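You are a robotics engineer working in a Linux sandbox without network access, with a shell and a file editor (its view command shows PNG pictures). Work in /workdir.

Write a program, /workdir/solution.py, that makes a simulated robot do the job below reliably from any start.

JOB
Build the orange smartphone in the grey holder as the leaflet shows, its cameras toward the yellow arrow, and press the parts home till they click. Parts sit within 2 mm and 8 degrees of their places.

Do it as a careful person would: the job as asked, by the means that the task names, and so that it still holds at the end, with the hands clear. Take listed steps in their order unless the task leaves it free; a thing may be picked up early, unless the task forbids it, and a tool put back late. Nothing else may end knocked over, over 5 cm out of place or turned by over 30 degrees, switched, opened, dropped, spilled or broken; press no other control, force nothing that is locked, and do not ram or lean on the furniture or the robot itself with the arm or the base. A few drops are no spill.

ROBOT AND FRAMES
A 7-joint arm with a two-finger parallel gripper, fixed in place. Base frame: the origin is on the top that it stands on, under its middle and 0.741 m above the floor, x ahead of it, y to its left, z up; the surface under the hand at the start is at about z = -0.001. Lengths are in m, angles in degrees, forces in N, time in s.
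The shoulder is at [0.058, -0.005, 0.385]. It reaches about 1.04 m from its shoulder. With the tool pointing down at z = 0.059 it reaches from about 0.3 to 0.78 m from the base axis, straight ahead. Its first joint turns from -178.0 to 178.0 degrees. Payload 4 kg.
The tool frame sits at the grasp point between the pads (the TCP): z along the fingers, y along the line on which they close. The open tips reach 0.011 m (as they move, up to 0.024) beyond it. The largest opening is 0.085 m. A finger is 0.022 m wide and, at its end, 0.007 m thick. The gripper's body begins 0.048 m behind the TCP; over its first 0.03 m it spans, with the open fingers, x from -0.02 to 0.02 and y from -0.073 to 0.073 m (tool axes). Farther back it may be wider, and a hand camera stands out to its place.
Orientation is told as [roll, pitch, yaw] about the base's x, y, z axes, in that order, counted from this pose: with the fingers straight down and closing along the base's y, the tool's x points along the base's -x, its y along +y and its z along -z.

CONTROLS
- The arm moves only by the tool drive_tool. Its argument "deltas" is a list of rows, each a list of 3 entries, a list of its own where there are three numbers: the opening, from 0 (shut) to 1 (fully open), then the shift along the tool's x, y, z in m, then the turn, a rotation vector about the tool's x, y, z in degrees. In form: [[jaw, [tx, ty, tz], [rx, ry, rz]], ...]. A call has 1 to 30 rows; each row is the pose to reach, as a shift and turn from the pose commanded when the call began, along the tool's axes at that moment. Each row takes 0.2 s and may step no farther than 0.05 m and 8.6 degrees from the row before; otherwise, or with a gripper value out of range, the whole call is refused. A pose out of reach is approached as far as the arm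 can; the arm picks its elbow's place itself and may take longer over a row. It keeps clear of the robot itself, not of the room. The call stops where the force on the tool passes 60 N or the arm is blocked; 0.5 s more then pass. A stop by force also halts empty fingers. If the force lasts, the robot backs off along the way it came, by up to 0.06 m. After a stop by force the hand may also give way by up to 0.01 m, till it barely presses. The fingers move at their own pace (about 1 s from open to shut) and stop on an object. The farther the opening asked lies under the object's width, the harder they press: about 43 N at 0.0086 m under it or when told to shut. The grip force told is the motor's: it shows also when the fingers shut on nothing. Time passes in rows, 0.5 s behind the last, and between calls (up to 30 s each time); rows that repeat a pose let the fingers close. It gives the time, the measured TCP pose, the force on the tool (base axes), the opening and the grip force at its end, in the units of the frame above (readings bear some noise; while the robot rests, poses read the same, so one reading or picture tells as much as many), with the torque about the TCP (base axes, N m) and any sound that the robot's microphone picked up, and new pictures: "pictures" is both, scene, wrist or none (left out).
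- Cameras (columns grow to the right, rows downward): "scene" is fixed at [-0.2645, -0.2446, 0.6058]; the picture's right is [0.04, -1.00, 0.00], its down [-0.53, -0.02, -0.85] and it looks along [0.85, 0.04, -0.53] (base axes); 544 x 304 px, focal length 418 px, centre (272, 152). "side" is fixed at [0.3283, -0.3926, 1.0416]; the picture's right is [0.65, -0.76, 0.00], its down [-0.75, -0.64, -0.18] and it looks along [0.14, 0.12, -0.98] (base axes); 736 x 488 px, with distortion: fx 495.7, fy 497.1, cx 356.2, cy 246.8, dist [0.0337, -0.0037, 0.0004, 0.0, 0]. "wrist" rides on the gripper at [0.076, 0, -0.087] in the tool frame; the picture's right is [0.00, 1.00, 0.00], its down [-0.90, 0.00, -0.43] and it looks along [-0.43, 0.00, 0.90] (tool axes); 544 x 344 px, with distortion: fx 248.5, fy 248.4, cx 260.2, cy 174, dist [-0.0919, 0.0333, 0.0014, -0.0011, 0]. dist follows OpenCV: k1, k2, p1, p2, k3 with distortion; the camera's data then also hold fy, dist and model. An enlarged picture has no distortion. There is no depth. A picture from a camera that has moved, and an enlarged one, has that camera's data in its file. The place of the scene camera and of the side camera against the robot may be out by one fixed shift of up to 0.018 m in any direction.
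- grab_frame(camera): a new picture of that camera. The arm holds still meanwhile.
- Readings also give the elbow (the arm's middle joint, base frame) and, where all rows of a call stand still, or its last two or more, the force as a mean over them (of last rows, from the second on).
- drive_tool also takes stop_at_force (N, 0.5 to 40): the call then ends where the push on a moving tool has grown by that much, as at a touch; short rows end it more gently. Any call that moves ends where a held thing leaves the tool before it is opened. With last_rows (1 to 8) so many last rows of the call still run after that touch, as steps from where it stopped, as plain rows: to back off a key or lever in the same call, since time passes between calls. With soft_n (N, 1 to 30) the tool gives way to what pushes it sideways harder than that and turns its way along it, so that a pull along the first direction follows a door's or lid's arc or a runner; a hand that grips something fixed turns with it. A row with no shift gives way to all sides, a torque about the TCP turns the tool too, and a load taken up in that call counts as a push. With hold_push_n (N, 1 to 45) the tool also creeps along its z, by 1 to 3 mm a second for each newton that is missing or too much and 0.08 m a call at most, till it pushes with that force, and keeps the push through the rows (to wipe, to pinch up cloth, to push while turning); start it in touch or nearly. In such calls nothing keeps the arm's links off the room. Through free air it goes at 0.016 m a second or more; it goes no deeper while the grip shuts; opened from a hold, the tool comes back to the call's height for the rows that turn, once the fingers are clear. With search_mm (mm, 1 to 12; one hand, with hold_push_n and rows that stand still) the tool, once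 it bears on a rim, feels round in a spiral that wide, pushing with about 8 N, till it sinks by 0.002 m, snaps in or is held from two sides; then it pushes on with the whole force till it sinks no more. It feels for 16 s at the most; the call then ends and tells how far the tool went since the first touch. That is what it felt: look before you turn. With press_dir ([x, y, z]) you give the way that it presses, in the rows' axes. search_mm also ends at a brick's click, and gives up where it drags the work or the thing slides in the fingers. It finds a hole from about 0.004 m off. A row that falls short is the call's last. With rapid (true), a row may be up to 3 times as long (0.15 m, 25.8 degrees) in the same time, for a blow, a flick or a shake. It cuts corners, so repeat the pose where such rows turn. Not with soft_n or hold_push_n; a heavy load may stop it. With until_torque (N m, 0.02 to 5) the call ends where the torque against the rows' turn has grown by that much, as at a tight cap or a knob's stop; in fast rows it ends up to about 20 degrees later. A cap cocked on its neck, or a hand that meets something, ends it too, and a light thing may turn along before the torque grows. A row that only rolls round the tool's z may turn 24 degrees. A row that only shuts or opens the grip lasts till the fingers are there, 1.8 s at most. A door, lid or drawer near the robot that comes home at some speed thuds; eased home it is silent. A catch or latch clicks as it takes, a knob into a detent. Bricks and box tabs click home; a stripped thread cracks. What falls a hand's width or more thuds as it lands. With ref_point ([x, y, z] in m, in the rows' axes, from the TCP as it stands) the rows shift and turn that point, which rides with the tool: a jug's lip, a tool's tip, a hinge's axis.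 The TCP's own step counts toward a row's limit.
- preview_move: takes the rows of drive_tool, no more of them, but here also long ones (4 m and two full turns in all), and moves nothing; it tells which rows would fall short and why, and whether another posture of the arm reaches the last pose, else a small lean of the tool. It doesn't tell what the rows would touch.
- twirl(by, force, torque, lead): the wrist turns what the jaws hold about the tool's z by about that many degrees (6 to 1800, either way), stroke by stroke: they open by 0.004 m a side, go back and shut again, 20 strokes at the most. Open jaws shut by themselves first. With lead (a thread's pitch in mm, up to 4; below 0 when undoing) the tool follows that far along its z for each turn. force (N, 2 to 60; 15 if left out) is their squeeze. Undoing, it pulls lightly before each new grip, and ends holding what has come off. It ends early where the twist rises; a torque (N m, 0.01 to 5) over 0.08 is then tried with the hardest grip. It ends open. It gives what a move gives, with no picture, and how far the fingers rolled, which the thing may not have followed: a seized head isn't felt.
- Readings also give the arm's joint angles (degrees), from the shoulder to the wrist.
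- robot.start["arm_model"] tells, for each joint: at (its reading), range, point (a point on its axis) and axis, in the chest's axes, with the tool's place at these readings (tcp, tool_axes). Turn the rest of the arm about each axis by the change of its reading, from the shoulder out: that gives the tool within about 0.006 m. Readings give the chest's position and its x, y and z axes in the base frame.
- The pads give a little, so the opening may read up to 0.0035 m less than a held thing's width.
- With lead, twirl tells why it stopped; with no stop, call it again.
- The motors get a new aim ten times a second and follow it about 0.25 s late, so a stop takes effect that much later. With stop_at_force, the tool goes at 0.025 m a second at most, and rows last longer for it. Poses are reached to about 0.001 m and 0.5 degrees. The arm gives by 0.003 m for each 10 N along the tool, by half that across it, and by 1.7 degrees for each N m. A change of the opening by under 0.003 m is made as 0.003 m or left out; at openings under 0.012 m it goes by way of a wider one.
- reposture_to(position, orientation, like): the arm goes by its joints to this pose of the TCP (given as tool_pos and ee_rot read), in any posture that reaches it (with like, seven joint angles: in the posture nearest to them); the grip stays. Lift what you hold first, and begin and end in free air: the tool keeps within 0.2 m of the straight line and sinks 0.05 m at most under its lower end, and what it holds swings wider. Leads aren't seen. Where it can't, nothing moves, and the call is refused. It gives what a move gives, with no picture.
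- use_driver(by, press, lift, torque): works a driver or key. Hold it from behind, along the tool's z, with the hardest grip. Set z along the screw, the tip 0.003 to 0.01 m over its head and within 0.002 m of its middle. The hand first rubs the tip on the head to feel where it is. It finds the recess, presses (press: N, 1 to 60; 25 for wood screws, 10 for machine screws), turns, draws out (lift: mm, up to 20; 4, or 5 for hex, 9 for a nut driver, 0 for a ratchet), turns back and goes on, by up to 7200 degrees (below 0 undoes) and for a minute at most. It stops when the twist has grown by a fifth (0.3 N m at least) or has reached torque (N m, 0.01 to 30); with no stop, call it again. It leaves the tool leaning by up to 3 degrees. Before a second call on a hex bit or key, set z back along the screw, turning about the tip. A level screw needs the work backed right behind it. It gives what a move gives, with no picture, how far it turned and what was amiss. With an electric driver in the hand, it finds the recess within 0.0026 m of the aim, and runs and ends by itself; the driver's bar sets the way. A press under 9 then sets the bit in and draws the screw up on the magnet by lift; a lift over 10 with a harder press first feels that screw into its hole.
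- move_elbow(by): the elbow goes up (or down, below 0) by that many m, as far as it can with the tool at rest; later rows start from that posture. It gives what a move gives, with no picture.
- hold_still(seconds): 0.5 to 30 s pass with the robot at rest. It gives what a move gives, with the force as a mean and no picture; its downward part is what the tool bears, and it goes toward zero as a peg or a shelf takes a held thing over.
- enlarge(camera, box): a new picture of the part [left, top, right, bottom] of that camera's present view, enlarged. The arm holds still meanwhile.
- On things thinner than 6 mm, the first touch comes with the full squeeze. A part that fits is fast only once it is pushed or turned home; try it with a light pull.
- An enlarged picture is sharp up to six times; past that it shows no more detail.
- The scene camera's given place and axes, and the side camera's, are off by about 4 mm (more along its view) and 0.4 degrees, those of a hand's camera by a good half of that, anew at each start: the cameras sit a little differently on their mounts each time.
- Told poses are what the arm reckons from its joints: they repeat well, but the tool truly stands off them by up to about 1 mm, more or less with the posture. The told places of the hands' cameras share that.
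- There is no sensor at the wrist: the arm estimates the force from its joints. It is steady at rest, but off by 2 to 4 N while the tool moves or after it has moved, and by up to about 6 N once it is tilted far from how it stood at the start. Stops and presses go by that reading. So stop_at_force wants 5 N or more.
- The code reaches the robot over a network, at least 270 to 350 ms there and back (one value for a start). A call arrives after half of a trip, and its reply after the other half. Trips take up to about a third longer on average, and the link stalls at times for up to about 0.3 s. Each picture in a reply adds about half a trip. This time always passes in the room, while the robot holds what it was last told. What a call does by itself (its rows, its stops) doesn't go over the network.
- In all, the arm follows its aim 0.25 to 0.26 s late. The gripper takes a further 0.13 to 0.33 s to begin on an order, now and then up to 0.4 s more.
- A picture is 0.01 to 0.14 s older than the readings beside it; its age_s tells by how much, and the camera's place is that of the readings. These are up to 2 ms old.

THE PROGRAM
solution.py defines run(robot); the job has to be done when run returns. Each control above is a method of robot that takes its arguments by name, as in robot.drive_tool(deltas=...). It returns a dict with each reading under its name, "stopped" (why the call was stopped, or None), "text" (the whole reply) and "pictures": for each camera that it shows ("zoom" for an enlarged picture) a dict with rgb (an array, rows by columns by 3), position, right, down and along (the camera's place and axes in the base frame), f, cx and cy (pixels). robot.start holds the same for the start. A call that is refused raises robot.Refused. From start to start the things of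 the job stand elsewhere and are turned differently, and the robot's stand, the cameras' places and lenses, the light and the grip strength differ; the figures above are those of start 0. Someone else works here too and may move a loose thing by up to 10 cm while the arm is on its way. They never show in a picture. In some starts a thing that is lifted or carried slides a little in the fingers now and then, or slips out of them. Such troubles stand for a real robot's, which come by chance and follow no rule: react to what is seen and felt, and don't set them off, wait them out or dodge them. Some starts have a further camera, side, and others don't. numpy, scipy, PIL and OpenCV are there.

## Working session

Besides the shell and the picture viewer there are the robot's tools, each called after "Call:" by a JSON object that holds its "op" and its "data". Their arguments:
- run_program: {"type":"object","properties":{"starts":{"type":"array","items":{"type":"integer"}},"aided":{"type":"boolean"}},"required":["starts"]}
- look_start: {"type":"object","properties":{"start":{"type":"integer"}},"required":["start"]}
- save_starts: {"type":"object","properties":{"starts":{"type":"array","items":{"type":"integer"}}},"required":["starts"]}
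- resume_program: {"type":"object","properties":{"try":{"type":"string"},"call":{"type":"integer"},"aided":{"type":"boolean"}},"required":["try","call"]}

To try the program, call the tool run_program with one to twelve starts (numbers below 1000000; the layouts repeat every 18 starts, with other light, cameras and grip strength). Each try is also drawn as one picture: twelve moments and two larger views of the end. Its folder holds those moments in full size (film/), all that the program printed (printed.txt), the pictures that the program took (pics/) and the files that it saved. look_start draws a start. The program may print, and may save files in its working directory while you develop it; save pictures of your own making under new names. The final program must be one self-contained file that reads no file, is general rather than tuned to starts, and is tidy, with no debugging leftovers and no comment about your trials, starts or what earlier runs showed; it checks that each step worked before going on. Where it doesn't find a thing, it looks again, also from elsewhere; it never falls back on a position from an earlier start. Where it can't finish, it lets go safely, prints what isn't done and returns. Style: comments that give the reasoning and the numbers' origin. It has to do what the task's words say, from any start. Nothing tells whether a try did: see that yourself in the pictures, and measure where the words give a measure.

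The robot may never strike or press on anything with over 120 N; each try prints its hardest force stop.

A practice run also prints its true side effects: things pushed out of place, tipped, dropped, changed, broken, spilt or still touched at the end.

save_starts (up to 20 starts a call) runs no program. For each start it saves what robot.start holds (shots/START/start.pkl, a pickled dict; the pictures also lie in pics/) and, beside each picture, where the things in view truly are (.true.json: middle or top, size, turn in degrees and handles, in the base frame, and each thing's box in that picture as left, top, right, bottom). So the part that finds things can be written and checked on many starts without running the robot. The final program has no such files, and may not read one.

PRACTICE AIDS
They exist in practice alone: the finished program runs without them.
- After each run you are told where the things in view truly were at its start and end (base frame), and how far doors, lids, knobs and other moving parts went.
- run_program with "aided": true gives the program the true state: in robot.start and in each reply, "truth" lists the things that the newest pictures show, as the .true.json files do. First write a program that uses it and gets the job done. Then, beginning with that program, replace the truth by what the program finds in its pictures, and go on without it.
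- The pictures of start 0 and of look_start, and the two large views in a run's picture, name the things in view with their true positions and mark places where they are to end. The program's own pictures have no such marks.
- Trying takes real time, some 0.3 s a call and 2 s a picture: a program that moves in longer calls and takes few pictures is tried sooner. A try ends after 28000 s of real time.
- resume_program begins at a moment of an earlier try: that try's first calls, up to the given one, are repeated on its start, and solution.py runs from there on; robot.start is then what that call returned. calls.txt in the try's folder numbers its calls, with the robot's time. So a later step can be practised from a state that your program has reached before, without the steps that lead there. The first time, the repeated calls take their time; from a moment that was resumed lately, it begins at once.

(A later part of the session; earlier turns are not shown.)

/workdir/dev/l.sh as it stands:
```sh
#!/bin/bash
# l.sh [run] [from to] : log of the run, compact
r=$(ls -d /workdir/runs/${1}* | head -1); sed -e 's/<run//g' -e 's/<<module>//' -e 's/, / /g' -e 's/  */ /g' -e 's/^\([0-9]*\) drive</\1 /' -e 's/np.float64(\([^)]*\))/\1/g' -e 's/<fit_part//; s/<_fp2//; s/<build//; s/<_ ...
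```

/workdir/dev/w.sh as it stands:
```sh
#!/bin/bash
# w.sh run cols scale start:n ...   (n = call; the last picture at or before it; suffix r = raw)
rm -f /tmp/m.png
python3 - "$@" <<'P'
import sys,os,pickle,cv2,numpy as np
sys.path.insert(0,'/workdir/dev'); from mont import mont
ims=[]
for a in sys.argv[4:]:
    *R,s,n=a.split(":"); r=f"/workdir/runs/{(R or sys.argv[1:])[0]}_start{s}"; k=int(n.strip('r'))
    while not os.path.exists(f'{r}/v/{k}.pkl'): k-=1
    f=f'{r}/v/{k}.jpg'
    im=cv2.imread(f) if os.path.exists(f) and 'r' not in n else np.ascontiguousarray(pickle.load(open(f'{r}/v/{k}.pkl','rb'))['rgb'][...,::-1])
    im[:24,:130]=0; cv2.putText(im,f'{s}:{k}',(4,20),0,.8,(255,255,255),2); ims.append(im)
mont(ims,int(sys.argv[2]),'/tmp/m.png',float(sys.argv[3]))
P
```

Call:
{"op": "run_program", "data": {"starts": [3,5,9,14,6,50,47,49,51], "aided": true}}

```text
start 3: the program ran to its end; ended at 819 s after 434 calls; force stops 0; side effects: none; picture: runs/064_start3/film.png
truly, at the start (base frame, m): small phone frame middle [0.315, 0.206, 0.004], turned -117.0 degrees; phone earpiece middle [0.489, 0.153, 0.004], turned -117.0 degrees; headphone jack middle [0.529, 0.233, 0.005], turned -117.0 degrees; sim reader middle [0.397, 0.248, 0.004], turned -117.0 degrees; memory card reader middle [0.418, 0.289, 0.004], turned -117.0 degrees; phone loudspeaker middle [0.309, -0.073, 0.005], turned -123.0 degrees; rear camera middle [0.469, 0.111, 0.005], turned -117.0 degrees; front camera middle [0.51, 0.194, 0.005], turned -117.0 degrees; small main board middle [0.423, 0.154, 0.004], turned -117.0 degrees; large shield middle [0.454, 0.217, 0.004], turned -117.0 degrees; small shield middle [0.477, 0.262, 0.004], turned -117.0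 degrees; charging port board middle [0.32, 0.329, 0.005], turned -117.0 degrees; small phone battery middle [0.242, -0.038, 0.005], turned -123.0 degrees; wide board bracket middle [0.491, -0.055, -0.006], turned -138.0 degrees; narrow antenna bracket middle [0.422, -0.174, 0.002], turned -123.0 degrees; orange phone cover middle [0.222, -0.208, -0.005], turned 74.0 degrees
truly, at the end (base frame, m): small phone frame middle [0.391, 0.014, 0.017], turned -123.0 degrees; phone earpiece middle [0.489, 0.153, 0.004], turned -117.0 degrees; headphone jack middle [0.529, 0.233, 0.005], turned -117.0 degrees; sim reader middle [0.397, 0.248, 0.004], turned -117.0 degrees; memory card reader middle [0.418, 0.289, 0.004], turned -117.0 degrees; phone loudspeaker middle [0.309, -0.073, 0.005], turned -123.0 degrees; rear camera middle [0.469, 0.111, 0.005], turned -117.0 degrees; small main board middle [0.423, 0.154, 0.004], turned -117.0 degrees; large shield middle [0.454, 0.217, 0.004], turned -117.0 degrees; small shield middle [0.477, 0.262, 0.004], turned -117.0 degrees; charging port board middle [0.32, 0.329, 0.005], turned -117.0 degrees; small phone battery middle [0.242, -0.038, 0.005], turned -123.0 degrees; wide board bracket middle [0.491, -0.055, -0.006], turned -138.0 degrees; narrow antenna bracket middle [0.422, -0.174, 0.002], turned -123.0 degrees; orange phone cover middle [0.391, 0.014, 0.022], turned -123.0 degrees; camera glass middle [0.443, 0.002, 0.027], turned -124.0 degrees
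calls 434 real 812 cpu 55

start 5: the program ran to its end; ended at 971 s after 498 calls; force stops 0; side effects: none; picture: runs/064_start5/film.png
truly, at the start (base frame, m): small phone frame middle [0.406, 0.135, 0.009], turned -123.0 degrees; phone earpiece middle [0.573, 0.062, 0.009], turned -123.0 degrees; headphone jack middle [0.622, 0.137, 0.01], turned -123.0 degrees; sim reader middle [0.493, 0.167, 0.009], turned -123.0 degrees; memory card reader middle [0.518, 0.206, 0.009], turned -123.0 degrees; vibration motor middle [0.447, 0.197, 0.009], turned -123.0 degrees; phone loudspeaker middle [0.268, -0.075, 0.01], turned -137.0 degrees; rear camera middle [0.548, 0.023, 0.01], turned -123.0 degrees; front camera middle [0.598, 0.1, 0.01], turned -123.0 degrees; small main board middle [0.508, 0.071, 0.009], turned -123.0 degrees; large shield middle [0.546, 0.13, 0.009], turned -123.0 degrees; small shield middle [0.573, 0.172, 0.009], turned -123.0 degrees; charging port board middle [0.425, 0.256, 0.01], turned -123.0 degrees; small phone battery middle [0.211, -0.025, 0.01], turned -137.0 degrees; wide board bracket middle [0.229, 0.088, -0.001], turned -169.0 degrees; narrow antenna bracket middle [0.354, -0.2, 0.007], turned -137.0 degrees
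truly, at the end (base frame, m): small phone frame middle [0.367, -0.024, 0.022], turned -133.0 degrees; phone earpiece middle [0.573, 0.062, 0.009], turned -123.0 degrees; headphone jack middle [0.622, 0.137, 0.01], turned -123.0 degrees; sim reader middle [0.493, 0.167, 0.009], turned -123.0 degrees; memory card reader middle [0.518, 0.206, 0.009], turned -123.0 degrees; vibration motor middle [0.447, 0.197, 0.009], turned -123.0 degrees; phone loudspeaker middle [0.268, -0.075, 0.01], turned -137.0 degrees; rear camera middle [0.548, 0.023, 0.01], turned -123.0 degrees; front camera middle [0.598, 0.1, 0.01], turned -123.0 degrees; small main board middle [0.39, -0.045, 0.024], turned -133.0 degrees; large shield middle [0.397, -0.037, 0.026], turned -133.0 degrees; small shield middle [0.383, -0.053, 0.026], turned -133.0 degrees; charging port board middle [0.425, 0.256, 0.01], turned -123.0 degrees; small phone battery middle [0.211, -0.025, 0.01], turned -137.0 degrees; wide board bracket middle [0.229, 0.088, -0.001], turned -169.0 degrees; narrow antenna bracket middle [0.354, -0.2, 0.007], turned -137.0 degrees
calls 498 real 956 cpu 49

start 9: the program ran to its end; ended at 764 s after 410 calls; force stops 0; side effects: none; picture: runs/064_start9/film.png
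truly, at the start (base frame, m): small phone frame middle [0.449, 0.058, 0.011], turned -137.0 degrees; phone earpiece middle [0.595, -0.052, 0.011], turned -137.0 degrees; headphone jack middle [0.66, 0.01, 0.012], turned -137.0 degrees; sim reader middle [0.541, 0.069, 0.011], turned -137.0 degrees; memory card reader middle [0.574, 0.1, 0.011], turned -137.0 degrees; vibration motor middle [0.503, 0.109, 0.011], turned -137.0 degrees; phone loudspeaker middle [0.254, -0.109, 0.012], turned -128.0 degrees; rear camera middle [0.561, -0.084, 0.012], turned -137.0 degrees; front camera middle [0.628, -0.021, 0.012], turned -137.0 degrees; small main board middle [0.533, -0.028, 0.011], turned -137.0 degrees; large shield middle [0.584, 0.02, 0.011], turned -137.0 degrees; small shield middle [0.62, 0.055, 0.011], turned -137.0 degrees; charging port board middle [0.496, 0.171, 0.012], turned -137.0 degrees; small phone battery middle [0.19, -0.069, 0.012], turned -128.0 degrees; wide board bracket middle [0.462, -0.058, 0.008], turned 90.0 degrees; narrow antenna bracket middle [0.359, -0.218, 0.009], turned -128.0 degrees
truly, at the end (base frame, m): small phone frame middle [0.385, -0.068, 0.024], turned -136.0 degrees; phone earpiece middle [0.595, -0.052, 0.011], turned -137.0 degrees; headphone jack middle [0.66, 0.01, 0.012], turned -136.0 degrees; sim reader middle [0.541, 0.069, 0.011], turned -137.0 degrees; memory card reader middle [0.574, 0.1, 0.011], turned -136.0 degrees; vibration motor middle [0.503, 0.109, 0.011], turned -137.0 degrees; phone loudspeaker middle [0.254, -0.109, 0.012], turned -128.0 degrees; rear camera middle [0.433, -0.093, 0.028], turned -140.0 degrees; front camera middle [0.412, -0.115, 0.027], turned -138.0 degrees; small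 main board middle [0.533, -0.028, 0.011], turned -136.0 degrees; large shield middle [0.584, 0.02, 0.011], turned -136.0 degrees; small shield middle [0.62, 0.055, 0.011], turned -136.0 degrees; charging port board middle [0.358, -0.025, 0.027], turned -136.0 degrees; small phone battery middle [0.382, -0.056, 0.027], turned -136.0 degrees; wide board bracket middle [0.462, -0.058, 0.008], turned 90.0 degrees; narrow antenna bracket middle [0.359, -0.218, 0.009], turned -128.0 degrees
calls 410 real 723 cpu 42

start 14: the program ran to its end; ended at 701 s after 347 calls; force stops 1, the hardest at 60 N; side effects: none; picture: runs/064_start14/film.png
truly, at the start (base frame, m): small phone frame middle [0.363, 0.162, 0.009], turned -136.0 degrees; phone earpiece middle [0.509, 0.053, 0.009], turned -136.0 degrees; headphone jack middle [0.574, 0.116, 0.009], turned -136.0 degrees; sim reader middle [0.454, 0.174, 0.009], turned -136.0 degrees; memory card reader middle [0.487, 0.206, 0.009], turned -136.0 degrees; vibration motor middle [0.416, 0.213, 0.009], turned -136.0 degrees; phone loudspeaker middle [0.252, -0.123, 0.009], turned -136.0 degrees; rear camera middle [0.476, 0.021, 0.01], turned -136.0 degrees; front camera middle [0.543, 0.085, 0.009], turned -136.0 degrees; small main board middle [0.448, 0.077, 0.009], turned -136.0 degrees; large shield middle [0.498, 0.125, 0.009], turned -136.0 degrees; small shield middle [0.534, 0.16, 0.009], turned -136.0 degrees; charging port board middle [0.409, 0.276, 0.009], turned -136.0 degrees; small phone battery middle [0.195, -0.074, 0.01], turned -136.0 degrees; wide board bracket middle [0.162, 0.08, -0.001], turned -120.0 degrees; narrow antenna bracket middle [0.34, -0.247, 0.006],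 turned -136.0 degrees
truly, at the end (base frame, m): small phone frame middle [0.177, -0.273, -0.002], turned 134.0 degrees; phone earpiece middle [0.509, 0.053, 0.009], turned -136.0 degrees; headphone jack middle [0.574, 0.116, 0.009], turned -136.0 degrees; sim reader middle [0.454, 0.174, 0.009], turned -136.0 degrees; memory card reader middle [0.487, 0.206, 0.009], turned -136.0 degrees; vibration motor middle [0.416, 0.213, 0.009], turned -136.0 degrees; phone loudspeaker middle [0.252, -0.123, 0.009], turned -136.0 degrees; rear camera middle [0.476, 0.021, 0.01], turned -136.0 degrees; front camera middle [0.543, 0.085, 0.009], turned -136.0 degrees; small main board middle [0.448, 0.077, 0.009], turned -136.0 degrees; large shield middle [0.498, 0.125, 0.009], turned -136.0 degrees; small shield middle [0.534, 0.16, 0.009], turned -136.0 degrees; charging port board middle [0.409, 0.276, 0.009], turned -136.0 degrees; small phone battery middle [0.195, -0.074, 0.01], turned -136.0 degrees; wide board bracket middle [0.154, -0.295, 0.002], turned 134.0 degrees; narrow antenna bracket middle [0.237, 0.206, -0.002], turned -91.0 degrees
calls 347 real 650 cpu 87

start 6: the program ran to its end; ended at 1026 s after 483 calls; force stops 0; side effects: none; picture: runs/064_start6/film.png
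truly, at the start (base frame, m): small phone frame middle [0.39, 0.209, 0.007], turned -122.0 degrees; phone earpiece middle [0.558, 0.138, 0.007], turned -122.0 degrees; headphone jack middle [0.606, 0.214, 0.007], turned -122.0 degrees; sim reader middle [0.476, 0.242, 0.007], turned -122.0 degrees; memory card reader middle [0.501, 0.281, 0.007], turned -122.0 degrees; vibration motor middle [0.43, 0.271, 0.007], turned -122.0 degrees; phone loudspeaker middle [0.302, -0.062, 0.007], turned -124.0 degrees; rear camera middle [0.533, 0.099, 0.008], turned -122.0 degrees; front camera middle [0.583, 0.177, 0.007], turned -122.0 degrees; small main board middle [0.492, 0.146, 0.006], turned -122.0 degrees; large shield middle [0.53, 0.205, 0.007], turned -122.0 degrees; small shield middle [0.557, 0.248, 0.007], turned -122.0 degrees; charging port board middle [0.408, 0.33, 0.007], turned -122.0 degrees; small phone battery middle [0.236, -0.026, 0.007], turned -124.0 degrees; wide board bracket middle [0.403, -0.065, 0.002], turned 4.0 degrees; narrow antenna bracket middle [0.414, -0.164, 0.004], turned -124.0 degrees
truly, at the end (base frame, m): small phone frame middle [0.382, 0.036, 0.02], turned -124.0 degrees; phone earpiece middle [0.558, 0.138, 0.007], turned -122.0 degrees; headphone jack middle [0.282, 0.158, -0.004], turned -180.0 degrees; sim reader middle [0.476, 0.242, 0.007], turned -122.0 degrees; memory card reader middle [0.501, 0.281, 0.007], turned -122.0 degrees; vibration motor middle [0.43, 0.271, 0.007], turned -122.0 degrees; phone loudspeaker middle [0.302, -0.062, 0.007], turned -124.0 degrees; rear camera middle [0.533, 0.099, 0.008], turned -122.0 degrees; front camera middle [0.583, 0.177, 0.007], turned -122.0 degrees; small main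 board middle [0.492, 0.146, 0.006], turned -122.0 degrees; large shield middle [0.53, 0.205, 0.007], turned -122.0 degrees; small shield middle [0.557, 0.248, 0.007], turned -122.0 degrees; charging port board middle [0.408, 0.33, 0.007], turned -122.0 degrees; small phone battery middle [0.236, -0.026, 0.007], turned -124.0 degrees; wide board bracket middle [0.403, -0.065, 0.002], turned 4.0 degrees; narrow antenna bracket middle [0.414, -0.164, 0.004], turned -124.0 degrees
calls 483 real 910 cpu 161

start 50: the program ran to its end; ended at 735 s after 361 calls; force stops 0; side effects: none; picture: runs/064_start50/film.png
truly, at the start (base frame, m): small phone frame middle [0.363, 0.162, 0.011], turned -136.0 degrees; phone earpiece middle [0.509, 0.053, 0.011], turned -136.0 degrees; headphone jack middle [0.574, 0.116, 0.011], turned -136.0 degrees; sim reader middle [0.454, 0.174, 0.011], turned -136.0 degrees; memory card reader middle [0.487, 0.206, 0.011], turned -136.0 degrees; vibration motor middle [0.416, 0.213, 0.011], turned -136.0 degrees; phone loudspeaker middle [0.252, -0.123, 0.011], turned -136.0 degrees; rear camera middle [0.476, 0.021, 0.012], turned -136.0 degrees; front camera middle [0.543, 0.085, 0.011], turned -136.0 degrees; small main board middle [0.448, 0.077, 0.011], turned -136.0 degrees; large shield middle [0.498, 0.125, 0.011], turned -136.0 degrees; small shield middle [0.534, 0.16, 0.011], turned -136.0 degrees; charging port board middle [0.409, 0.276, 0.011], turned -136.0 degrees; small phone battery middle [0.195, -0.074, 0.012], turned -136.0 degrees; wide board bracket middle [0.162, 0.08, 0.001], turned -120.0 degrees; narrow antenna bracket middle [0.34, -0.247, 0.008], turned -136.0 degrees
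truly, at the end (base frame, m): small phone frame middle [0.363, 0.162, 0.011], turned -136.0 degrees; phone earpiece middle [0.509, 0.053, 0.011], turned -136.0 degrees; headphone jack middle [0.574, 0.116, 0.011], turned -136.0 degrees; sim reader middle [0.454, 0.174, 0.011], turned -136.0 degrees; memory card reader middle [0.487, 0.206, 0.011], turned -136.0 degrees; vibration motor middle [0.416, 0.213, 0.011], turned -136.0 degrees; phone loudspeaker middle [0.252, -0.123, 0.011], turned -136.0 degrees; rear camera middle [0.476, 0.021, 0.012], turned -136.0 degrees; front camera middle [0.543, 0.085, 0.011], turned -136.0 degrees; small main board middle [0.448, 0.077, 0.011], turned -136.0 degrees; large shield middle [0.498, 0.125, 0.011], turned -136.0 degrees; small shield middle [0.534, 0.16, 0.011], turned -136.0 degrees; charging port board middle [0.409, 0.276, 0.011], turned -136.0 degrees; small phone battery middle [0.195, -0.074, 0.012], turned -136.0 degrees; wide board bracket middle [0.162, 0.08, 0.001], turned -120.0 degrees; narrow antenna bracket middle [0.34, -0.247, 0.008], turned -136.0 degrees
calls 361 real 641 cpu 53

start 47: the program ran to its end; ended at 760 s after 381 calls; force stops 0; side effects: none; picture: runs/064_start47/film.png
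truly, at the start (base frame, m): small phone frame middle [0.187, -0.353, 0.013], turned -69.0 degrees; phone earpiece middle [0.345, -0.261, 0.013], turned -69.0 degrees; headphone jack middle [0.313, -0.177, 0.013], turned -69.0 degrees; sim reader middle [0.212, -0.264, 0.013], turned -69.0 degrees; memory card reader middle [0.196, -0.221, 0.013], turned -69.0 degrees; vibration motor middle [0.161, -0.283, 0.013], turned -69.0 degrees; phone loudspeaker middle [0.217, -0.581, 0.013], turned -89.0 degrees; rear camera middle [0.361, -0.304, 0.013], turned -69.0 degrees; front camera middle [0.328, -0.218, 0.013], turned -69.0 degrees; small main board middle [0.299, -0.308, 0.012], turned -69.0 degrees; large shield middle [0.274, -0.243, 0.012], turned -69.0 degrees; small shield middle [0.256, -0.196, 0.012], turned -69.0 degrees; charging port board middle [0.101, -0.266, 0.013], turned -69.0 degrees; small phone battery middle [0.142, -0.59, 0.013], turned -89.0 degrees; wide board bracket middle [0.34, -0.354, 0.004], turned 31.0 degrees; narrow antenna bracket middle [0.367, -0.599, 0.01], turned -89.0 degrees
truly, at the end (base frame, m): small phone frame middle [0.187, -0.353, 0.013], turned -69.0 degrees; phone earpiece middle [0.345, -0.261, 0.013], turned -69.0 degrees; headphone jack middle [0.313, -0.177, 0.013], turned -69.0 degrees; sim reader middle [0.212, -0.264, 0.013], turned -69.0 degrees; memory card reader middle [0.196, -0.221, 0.013], turned -69.0 degrees; vibration motor middle [0.161, -0.283, 0.013], turned -69.0 degrees; phone loudspeaker middle [0.217, -0.581, 0.013], turned -89.0 degrees; rear camera middle [0.361, -0.304, 0.013], turned -69.0 degrees; front camera middle [0.328, -0.218, 0.013], turned -69.0 degrees; small main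 board middle [0.299, -0.308, 0.012], turned -69.0 degrees; large shield middle [0.274, -0.243, 0.012], turned -69.0 degrees; small shield middle [0.401, -0.189, 0.001], turned -60.0 degrees; charging port board middle [0.101, -0.266, 0.013], turned -69.0 degrees; small phone battery middle [0.142, -0.59, 0.013], turned -89.0 degrees; wide board bracket middle [0.34, -0.354, 0.004], turned 31.0 degrees; narrow antenna bracket middle [0.367, -0.599, 0.01], turned -89.0 degrees
calls 381 real 730 cpu 53

start 49: the program ran to its end; ended at 695 s after 355 calls; force stops 0; side effects: none; picture: runs/064_start49/film.png
truly, at the start (base frame, m): small phone frame middle [0.378, 0.108, 0.008], turned -112.0 degrees; phone earpiece middle [0.556, 0.069, 0.008], turned -112.0 degrees; headphone jack middle [0.59, 0.152, 0.008], turned -112.0 degrees; sim reader middle [0.457, 0.156, 0.008], turned -112.0 degrees; memory card reader middle [0.474, 0.199, 0.008], turned -112.0 degrees; vibration motor middle [0.406, 0.176, 0.008], turned -112.0 degrees; phone loudspeaker middle [0.289, -0.111, 0.008], turned -125.0 degrees; rear camera middle [0.539, 0.026, 0.009], turned -112.0 degrees; front camera middle [0.573, 0.111, 0.008], turned -112.0 degrees; small main board middle [0.49, 0.065, 0.008], turned -112.0 degrees; large shield middle [0.516, 0.13, 0.008], turned -112.0 degrees; small shield middle [0.535, 0.176, 0.008], turned -112.0 degrees; charging port board middle [0.373, 0.23, 0.008], turned -112.0 degrees; small phone battery middle [0.224, -0.074, 0.009], turned -125.0 degrees; wide board bracket middle [0.301, -0.327, -0.002], turned 101.0 degrees; narrow antenna bracket middle [0.4, -0.214, 0.005], turned -125.0 degrees
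truly, at the end (base frame, m): small phone frame middle [0.378, 0.108, 0.008], turned -112.0 degrees; phone earpiece middle [0.556, 0.069, 0.008], turned -112.0 degrees; headphone jack middle [0.59, 0.152, 0.008], turned -112.0 degrees; sim reader middle [0.457, 0.156, 0.008], turned -112.0 degrees; memory card reader middle [0.474, 0.199, 0.008], turned -112.0 degrees; vibration motor middle [0.406, 0.176, 0.008], turned -112.0 degrees; phone loudspeaker middle [0.289, -0.111, 0.008], turned -125.0 degrees; rear camera middle [0.539, 0.026, 0.009], turned -112.0 degrees; front camera middle [0.573, 0.111, 0.008], turned -112.0 degrees; small main board middle [0.49, 0.065, 0.008], turned -112.0 degrees; large shield middle [0.516, 0.13, 0.008], turned -112.0 degrees; small shield middle [0.535, 0.176, 0.008], turned -112.0 degrees; charging port board middle [0.373, 0.23, 0.008], turned -112.0 degrees; small phone battery middle [0.224, -0.074, 0.009], turned -125.0 degrees; wide board bracket middle [0.301, -0.327, -0.002], turned 101.0 degrees; narrow antenna bracket middle [0.4, -0.214, 0.005], turned -125.0 degrees
calls 355 real 653 cpu 66

start 51: the program ran to its end; ended at 787 s after 392 calls; force stops 0; side effects: none; picture: runs/064_start51/film.png
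truly, at the start (base frame, m): small phone frame middle [0.348, 0.265, 0.007], turned -116.0 degrees; phone earpiece middle [0.523, 0.213, 0.007], turned -116.0 degrees; headphone jack middle [0.563, 0.294, 0.007], turned -116.0 degrees; sim reader middle [0.43, 0.307, 0.007], turned -116.0 degrees; memory card reader middle [0.45, 0.349, 0.007], turned -116.0 degrees; phone loudspeaker middle [0.271, -0.003, 0.007], turned -121.0 degrees; rear camera middle [0.503, 0.172, 0.008], turned -116.0 degrees; front camera middle [0.543, 0.254, 0.007], turned -116.0 degrees; small main board middle [0.457, 0.214, 0.007], turned -116.0 degrees; large shield middle [0.488, 0.277, 0.007], turned -116.0 degrees; small shield middle [0.51, 0.322, 0.007], turned -116.0 degrees; charging port board middle [0.353, 0.388, 0.007], turned -116.0 degrees; small phone battery middle [0.204, 0.03, 0.008], turned -121.0 degrees; wide board bracket middle [0.28, -0.215, 0.001], turned 92.0 degrees; narrow antenna bracket middle [0.388, -0.1, 0.004], turned -121.0 degrees; orange phone cover middle [0.239, -0.222, -0.002], turned -136.0 degrees
truly, at the end (base frame, m): small phone frame middle [0.348, 0.265, 0.007], turned -116.0 degrees; phone earpiece middle [0.523, 0.213, 0.007], turned -116.0 degrees; headphone jack middle [0.563, 0.294, 0.007], turned -116.0 degrees; sim reader middle [0.43, 0.307, 0.007], turned -116.0 degrees; memory card reader middle [0.45, 0.349, 0.007], turned -116.0 degrees; vibration motor middle [0.253, 0.352, -0.004], turned -90.0 degrees; phone loudspeaker middle [0.271, -0.003, 0.007], turned -121.0 degrees; rear camera middle [0.503, 0.172, 0.008], turned -116.0 degrees; small main board middle [0.457, 0.214, 0.007], turned -116.0 degrees; large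 shield middle [0.488, 0.277, 0.007], turned -116.0 degrees; small shield middle [0.51, 0.322, 0.007], turned -116.0 degrees; charging port board middle [0.353, 0.388, 0.007], turned -116.0 degrees; small phone battery middle [0.204, 0.03, 0.008], turned -121.0 degrees; wide board bracket middle [0.28, -0.215, 0.001], turned 92.0 degrees; narrow antenna bracket middle [0.388, -0.1, 0.004], turned -121.0 degrees; orange phone cover middle [0.239, -0.222, -0.002], turned -136.0 degrees
calls 392 real 714 cpu 67
```

```bash
cd /workdir && for s in 3 5 9 14 6 50 47 49 51; do echo "== $s"; grep -h TEST runs/064_start$s/log.txt | cut -c1-260; done; python3 dev/s.py 064 | awk '/start14/,/start3/' | cut -c1-500;  python3 dev/s.py 064 | awk '/start6/,/start9/' | cut -c1-900
```

```text
== 3
   # TEST cover 13.1:0.0 9.0:0.0 9.0:0.0 8.5:0.0 7.4:0.0 5.2:0.0 5.0:0.0 4.2:0.0 2.9:0.7
   # TEST sensor 6.2:0.0 4.9:0.0 3.7:0.0 2.8:0.0 2.5:0.0
   # TEST glass 5.8:0.0 4.7:0.0 4.7:0.0 3.0:0.0 2.7:0.0
== 5
   # TEST main board 7.1:0.0 6.0:0.0 4.6:0.0 4.4:0.0 3.9:0.0
   # TEST large shield 5.8:0.0 6.1:0.0 2.9:0.4 3.6:0.0 3.6:0.4 2.2:0.4
   # TEST small shield 5.0:0.0 5.0:0.0 4.2:0.0 3.8:0.0 3.3:0.4 3.3:0.4
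   # TEST cover 12.5:0.0 9.2:0.0 9.0:0.0 7.9:0.0 7.3:0.0 6.0:0.0 4.8:0.0 4.2:0.0 3.1:0.4
== 9
   # TEST rear 7.0:0.0 5.9:0.0 5.0:0.0 4.5:0.0 2.7:0.4 2.2:0.0
   # TEST front 6.9:0.0 5.7:0.0 4.7:0.0 4.1:0.0 3.4:0.0 1.5:0.0
   # TEST port 6.6:0.0 6.5:0.0 4.5:0.0 3.7:0.0 3.4:0.0
   # TEST battery
== 14
   # TEST wide
   # TEST narrow
== 6
   # TEST before 1.2 0 0 (1.4, -0.4, -1, 15)
   # TEST after 179 True (0.2, 0.6, 0, 0)
   # TEST before -1.2 0 0 (0.2, -0.4, -5, 7)
   # TEST after 214 True (0.2, 0.6, 0, 0)
   # TEST before 0.6 3 -10 (1.2, -0.4, -6, 7)
   # TEST after 247 True (0.8, 0.6, 0, 0)
   # TEST before 2.2 0 0 (2.8, 1.6, 0, 0)
   # TEST after 295 True (0.2, 0.6, 0, 0)
   # TEST before -2.2 0 5 (0.2, 0.6, 0, 0)
   # TEST after 311 True (0.2, 0.6, 0, 0)
   # TEST before 0 -3 8 (3.9, 1.6, 8, 0)
   # TEST after 353 True (0.2, 0.6, -1, 0)
   # TEST before 1.6 1 0 (12.8, 1.6, 3, 1)
   # TEST after 391 True (0.8, 0.6, 0, 0)
   # TEST before -1.6 0 0 (99.5, -26.4, -28, 180)
   # TEST after 404 False (99.5, -26.4, -28, 180)
== 50
   # TEST sensor (9, 0) ok28N0.0 ok32N2.2 ok29N0.0 ok31N0.0 ok30N2.2 ok28N0.0 ok32N2.2 ok28N2.4 ok31N0.0 ok32N2.2 ok35N0.0 ok31N2.2 ok33N2.4 358!left
== 47
   # TEST small shield (9, 0) ok33N-0.0 ok32N0.0 ok34N0.0 ok42N0.0 ok33N0.0 ok33N0.0 ok42N-0.0 ok41N0.0
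   # TEST small shield (9, 4) ok32N0.0 ok33N0.0 ok33N0.0 ok33N0.0 ok34N0.0 ok32N0.0 ok33N0.0 ok41N0.0
== 49
   # TEST glass (9, 0) ok37N0.0 ok37N0.0 ok36N0.0 ok37N0.0 ok38N0.0 ok37N0.0 328!left 346! is not where it was
   # TEST glass (9, 4) ok37N0.0 ok35N0.0 ok35N0.0 ok46N0.0 ok35N0.0 ok46N0.0 339! is not where it was 353! is not where it was
== 51
   # TEST motor (9, 0) ok38N0.0 ok38N0.0 ok36N0.0 ok38N0.0 ok37N0.0 ok36N0.0 ok38N0.0 ok38N0.0 ok38N0.0 ok38N0.0 ok38N0.0 ok38N0.0
064_start14 SURVEY@10[] z-1.2 z-0.9 SURVEY@141[]
141 frame: (y90) [.1 -.8 0] z-1.5
171 wide brac: (y90 s6 L35 aside'tip35') !frame is not where it was
193 wide brac: (y90 s-3) [-.1 .1 -0] z-0.1 snap@22 !arm stopped in row 2: force on tool passed its limit a
225 wide brac: (y90 s-3 d4) !frame is not where it was
242 wide brac: (y90 aside'tip1') tilt10@244 (y0 aside'tip-10') tilt10@251 (y0 aside'tip-10')
262 narrow br: (y-90 d6) !frame is not where it was
288 narrow br: (y-90) !frame is not where it was
309 narrow br: (y-90) !frame is not where it was
328 narrow br: (y-90) !frame is not where it was !calls 347 real 650 cpu 87
064_start3 SURVEY@10[] z1.1 z3.3 SURVEY@138[]
064_start6 SURVEY@10[] z0.6 z-6.8 SURVEY@119[]
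119 frame: (y-90) [-.0 .4 -0] z-1.4 (y-90) [.3 -.1 -1] z-0.9 (y-90) [-.1 -1.1 -5] z0.9 NUDGE [.0 -.6 -3] z-1.6 (y-90) [.4 1.2 -6] z1.0 NUDGE [.2 .0 -1] z-1.6 (y-90) [2.6 -1.6 -0] z1.0 NUDGE [1.0 -.2 -1] z0.7 NUDGE [-.1 .1 0] z-1.4 (y-90) !fingers missed headphone jack ~0.9 [.4 .2 0] z-1.5 (y180) [-1.1 -3.0 8] z1.1 NUDGE [.1 -.0 -1] z-1.4 (y180) !arm stopped in row 3: held thing left tool; comman [-.4 9.1 3] z1.1 NUDGE [-.2 8.2 1] z0.9 NUDGE [-.0 -.1 -0] z-1.5 (y180) !arm stopped in row 1: held thing left tool; comman !headphone jack is not where it was
404 headphone: S@409 (y180 d2) back@411 (y180 aside'tip0' d2)
424 headphone: (y180 L65 aside'tip-57') back@426 (y180 L65 aside'tip-57')
437 headphone: (y-90) back@439 (y180 L65 aside'tip-57') back@442 (y180 aside'tip0') back@444
455 headphone: (y180 L65 aside'tip-57') back@457 (y180 L65 aside'tip-57')
469 headphone: (y-90) back@471 (y-90 aside'tip0') !calls 483 real 910 cpu 161
064_start9 SURVEY@10[] z-1.5 z0.5 SURVEY@78[]
```

```bash
cd /workdir && dev/l.sh 064_start14 214 226 | cut -c1-250 | grep -v 'spot\|readings'; dev/l.sh 064_start49 326 354 | grep 'RES\|>>>\|readings' | cut -c1-200; dev/w.sh 064 3 0.7 49:330r 49:338 49:345
```

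```text
214 grip<let_go<place 1 t 407.1 [380.4 -54.8 50.1] [0.1 0.4 -43.6] F [-1.3 0.6 0.3] o 57.5 0.0 
215 let_go<place 5 t 408.8 [379.8 -54.8 63.7] [0.1 0.4 -43.6] F [-0.5 -0.3 0.4] o 57.5 0.1 
216 follow<travel<travel<look_down_on 7 t 411.1 [415.1 -87.9 83.9] [0.1 0.5 -43.5] F [-0.2 0.5 0.0] o 0.0 30.9 [-37 48 -33 121 57 28 96] 
217 look<look_down_on<inspect<g<seat_part {box: [185 65 334 159]}
 # fit locate frame [217] [359.16 -34.62 20.56 -133.61 0.0] d [-0.24 -0.4 0.0 0.07 0.0]
 # RES inspect 217 wide bracket [-0.1 0.08 1.4 -0.13 0.0]
218 follow<travel<travel<feel 7 t 414.1 [382.5 -55.9 68.7] [-0.2 0.1 -43.5] F [0.2 -1.1 1.6] o 0.0 30.8 [-26 46 -23 129 67 18 81] 
219 follow<move<travel<travel 4 t 415.7 [381.3 -56.5 58.9] [0.2 -0.2 -44.0] F [-0.8 0.2 1.3] o 0.0 31.0 [-23 47 -18 130 72 14 76] 
220 touch<feel<g<put_finger_on 15 {stop_at_force: 6.0} t 418.3 [381.5 -56.9 54.0] [0.2 -0.2 -44.0] F [-2.1 -0.4 2.4] o 0.0 33.1 row 9y 
 # RES feel 220 z 30.46 off -0.10
221 press<seat_part 2 t 419.4 [381.7 -56.9 53.7] [0.2 -0.4 -44.0] F [-2.5 -0.6 9.5] o 0.0 33.1 
222 press<seat_part 2 t 420.6 [381.9 -57.0 53.1] [0.3 -0.6 -44.0] F [-1.4 -0.2 18.1] o 0.0 32.9 
223 press<seat_part 2 t 421.8 [381.2 -57.1 52.2] [0.4 -0.6 -44.0] F [-2.8 -1.0 22.3] o 0.0 33.2 {heard: snap}
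224 press<seat_part 2 t 423.0 [380.2 -57.0 52.9] [0.5 -0.7 -43.9] F [-0.7 -0.8 3.4] o 0.0 32.8 row 2: the force on the tool passed its {stops so far: 1 the hardest at 60 
225 follow<move<recover<attempt 4 t 424.6 [381.2 -57.1 67.9] [0.5 -0.7 -44.0] F [-0.4 -1.2 1.7] o 0.0 30.7 {stops so far: 1 the hardest at 60 N}
 # RES ====== wide bracket call 225 real 416
 # RES plan wide bracket 0 [382.09 -56.34 25.77 -133.73 0.0] (w 53.2 yaw 90 shift -2.8 lean 0 foot 0 turn 0 doubts 4)
226 follow<travel<travel<approach 6 t 428.4 [379.9 -53.8 68.6] [-0.3 -0.1 -43.5] F [0.0 -0.4 1.4] o 83.5 0.1 [-25 46 -22 130 68 17 79] {stops so far: 1 the hardest at 60 
>>> the arm stopped in row 4: the held thing left the tool; the commanded pose is now the measured one
 # readings 337 [(0.99 0 [300.47 -215.09 -8.86 -145.18 19.83]) (0.99 0 [300.51 -215.02 -8.02 -145.13 20.17])]
 # RES search 337 [300.66 -214.84 -4.74 -145.18 0.0] cpu 55
 # RES plan camera glass 0 [300.66 -214.84 -4.74 -145.18 0.0] None
>>> the camera glass is not where it was
 # readings 344 [(0.98 0 [300.02 -215.88 -8.58 -145.13 20.13]) (0.98 0 [300.16 -215.69 -7.45 -145.04 20.49])]
 # RES search 344 [300.5 -215.32 -4.74 -145.13 0.0] cpu 59
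 # RES plan camera glass 0 [300.5 -215.32 -4.74 -145.13 0.0] None
>>> the camera glass is not where it was
 # readings 351 [(0.99 0 [300.01 -215.62 -8.61 -145.07 20.27]) (0.99 0 [300.13 -215.47 -7.66 -145.03 20.59])]
 # RES search 351 [300.48 -215.08 -4.74 -145.07 0.0] cpu 63
 # RES plan camera glass 0 [300.48 -215.08 -4.74 -145.07 0.0] None
>>> the camera glass is not where it was
```

View /tmp/m.png

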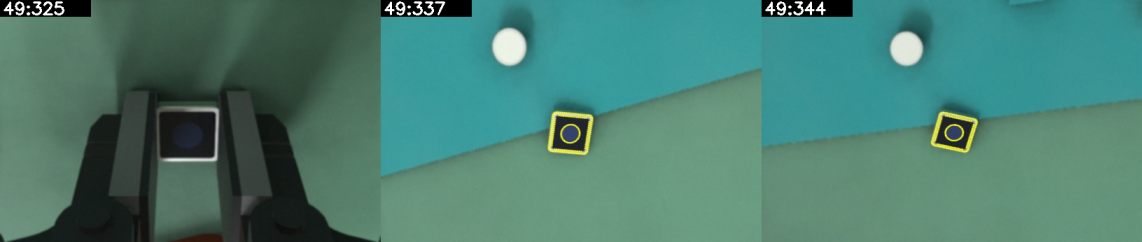

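```bash
cd /workdir && dev/l.sh 064_start49 337 340 | cut -c1-200; dev/w.sh 064 3 0.7 49:339 49:346 49:353
```

```text
 # readings 337 [(0.99 0 [300.47 -215.09 -8.86 -145.18 19.83]) (0.99 0 [300.51 -215.02 -8.02 -145.13 20.17])]
 # RES search 337 [300.66 -214.84 -4.74 -145.18 0.0] cpu 55
 # RES plan camera glass 0 [300.66 -214.84 -4.74 -145.18 0.0] None
338 follow<travel<travel<approach 16 t 651.7 [301.1 -214.6 67.6] [-0.3 0.0 138.2] F [-1.5 1.4 -0.9] o 85.3 0.1 [-41 44 2 130 -13 6 13] 
339 look<examine<g<approach<pick {box: [206 133 325 208]}
>>> the camera glass is not where it was
340 follow<move<recover<x_grip 4 t 656.4 [301.4 -214.8 79.7] [-0.3 0.0 138.2] F [-1.8 0.8 -1.6] o 85.3 0.1 
 # SEQ 9 4 339! is not where it was
```

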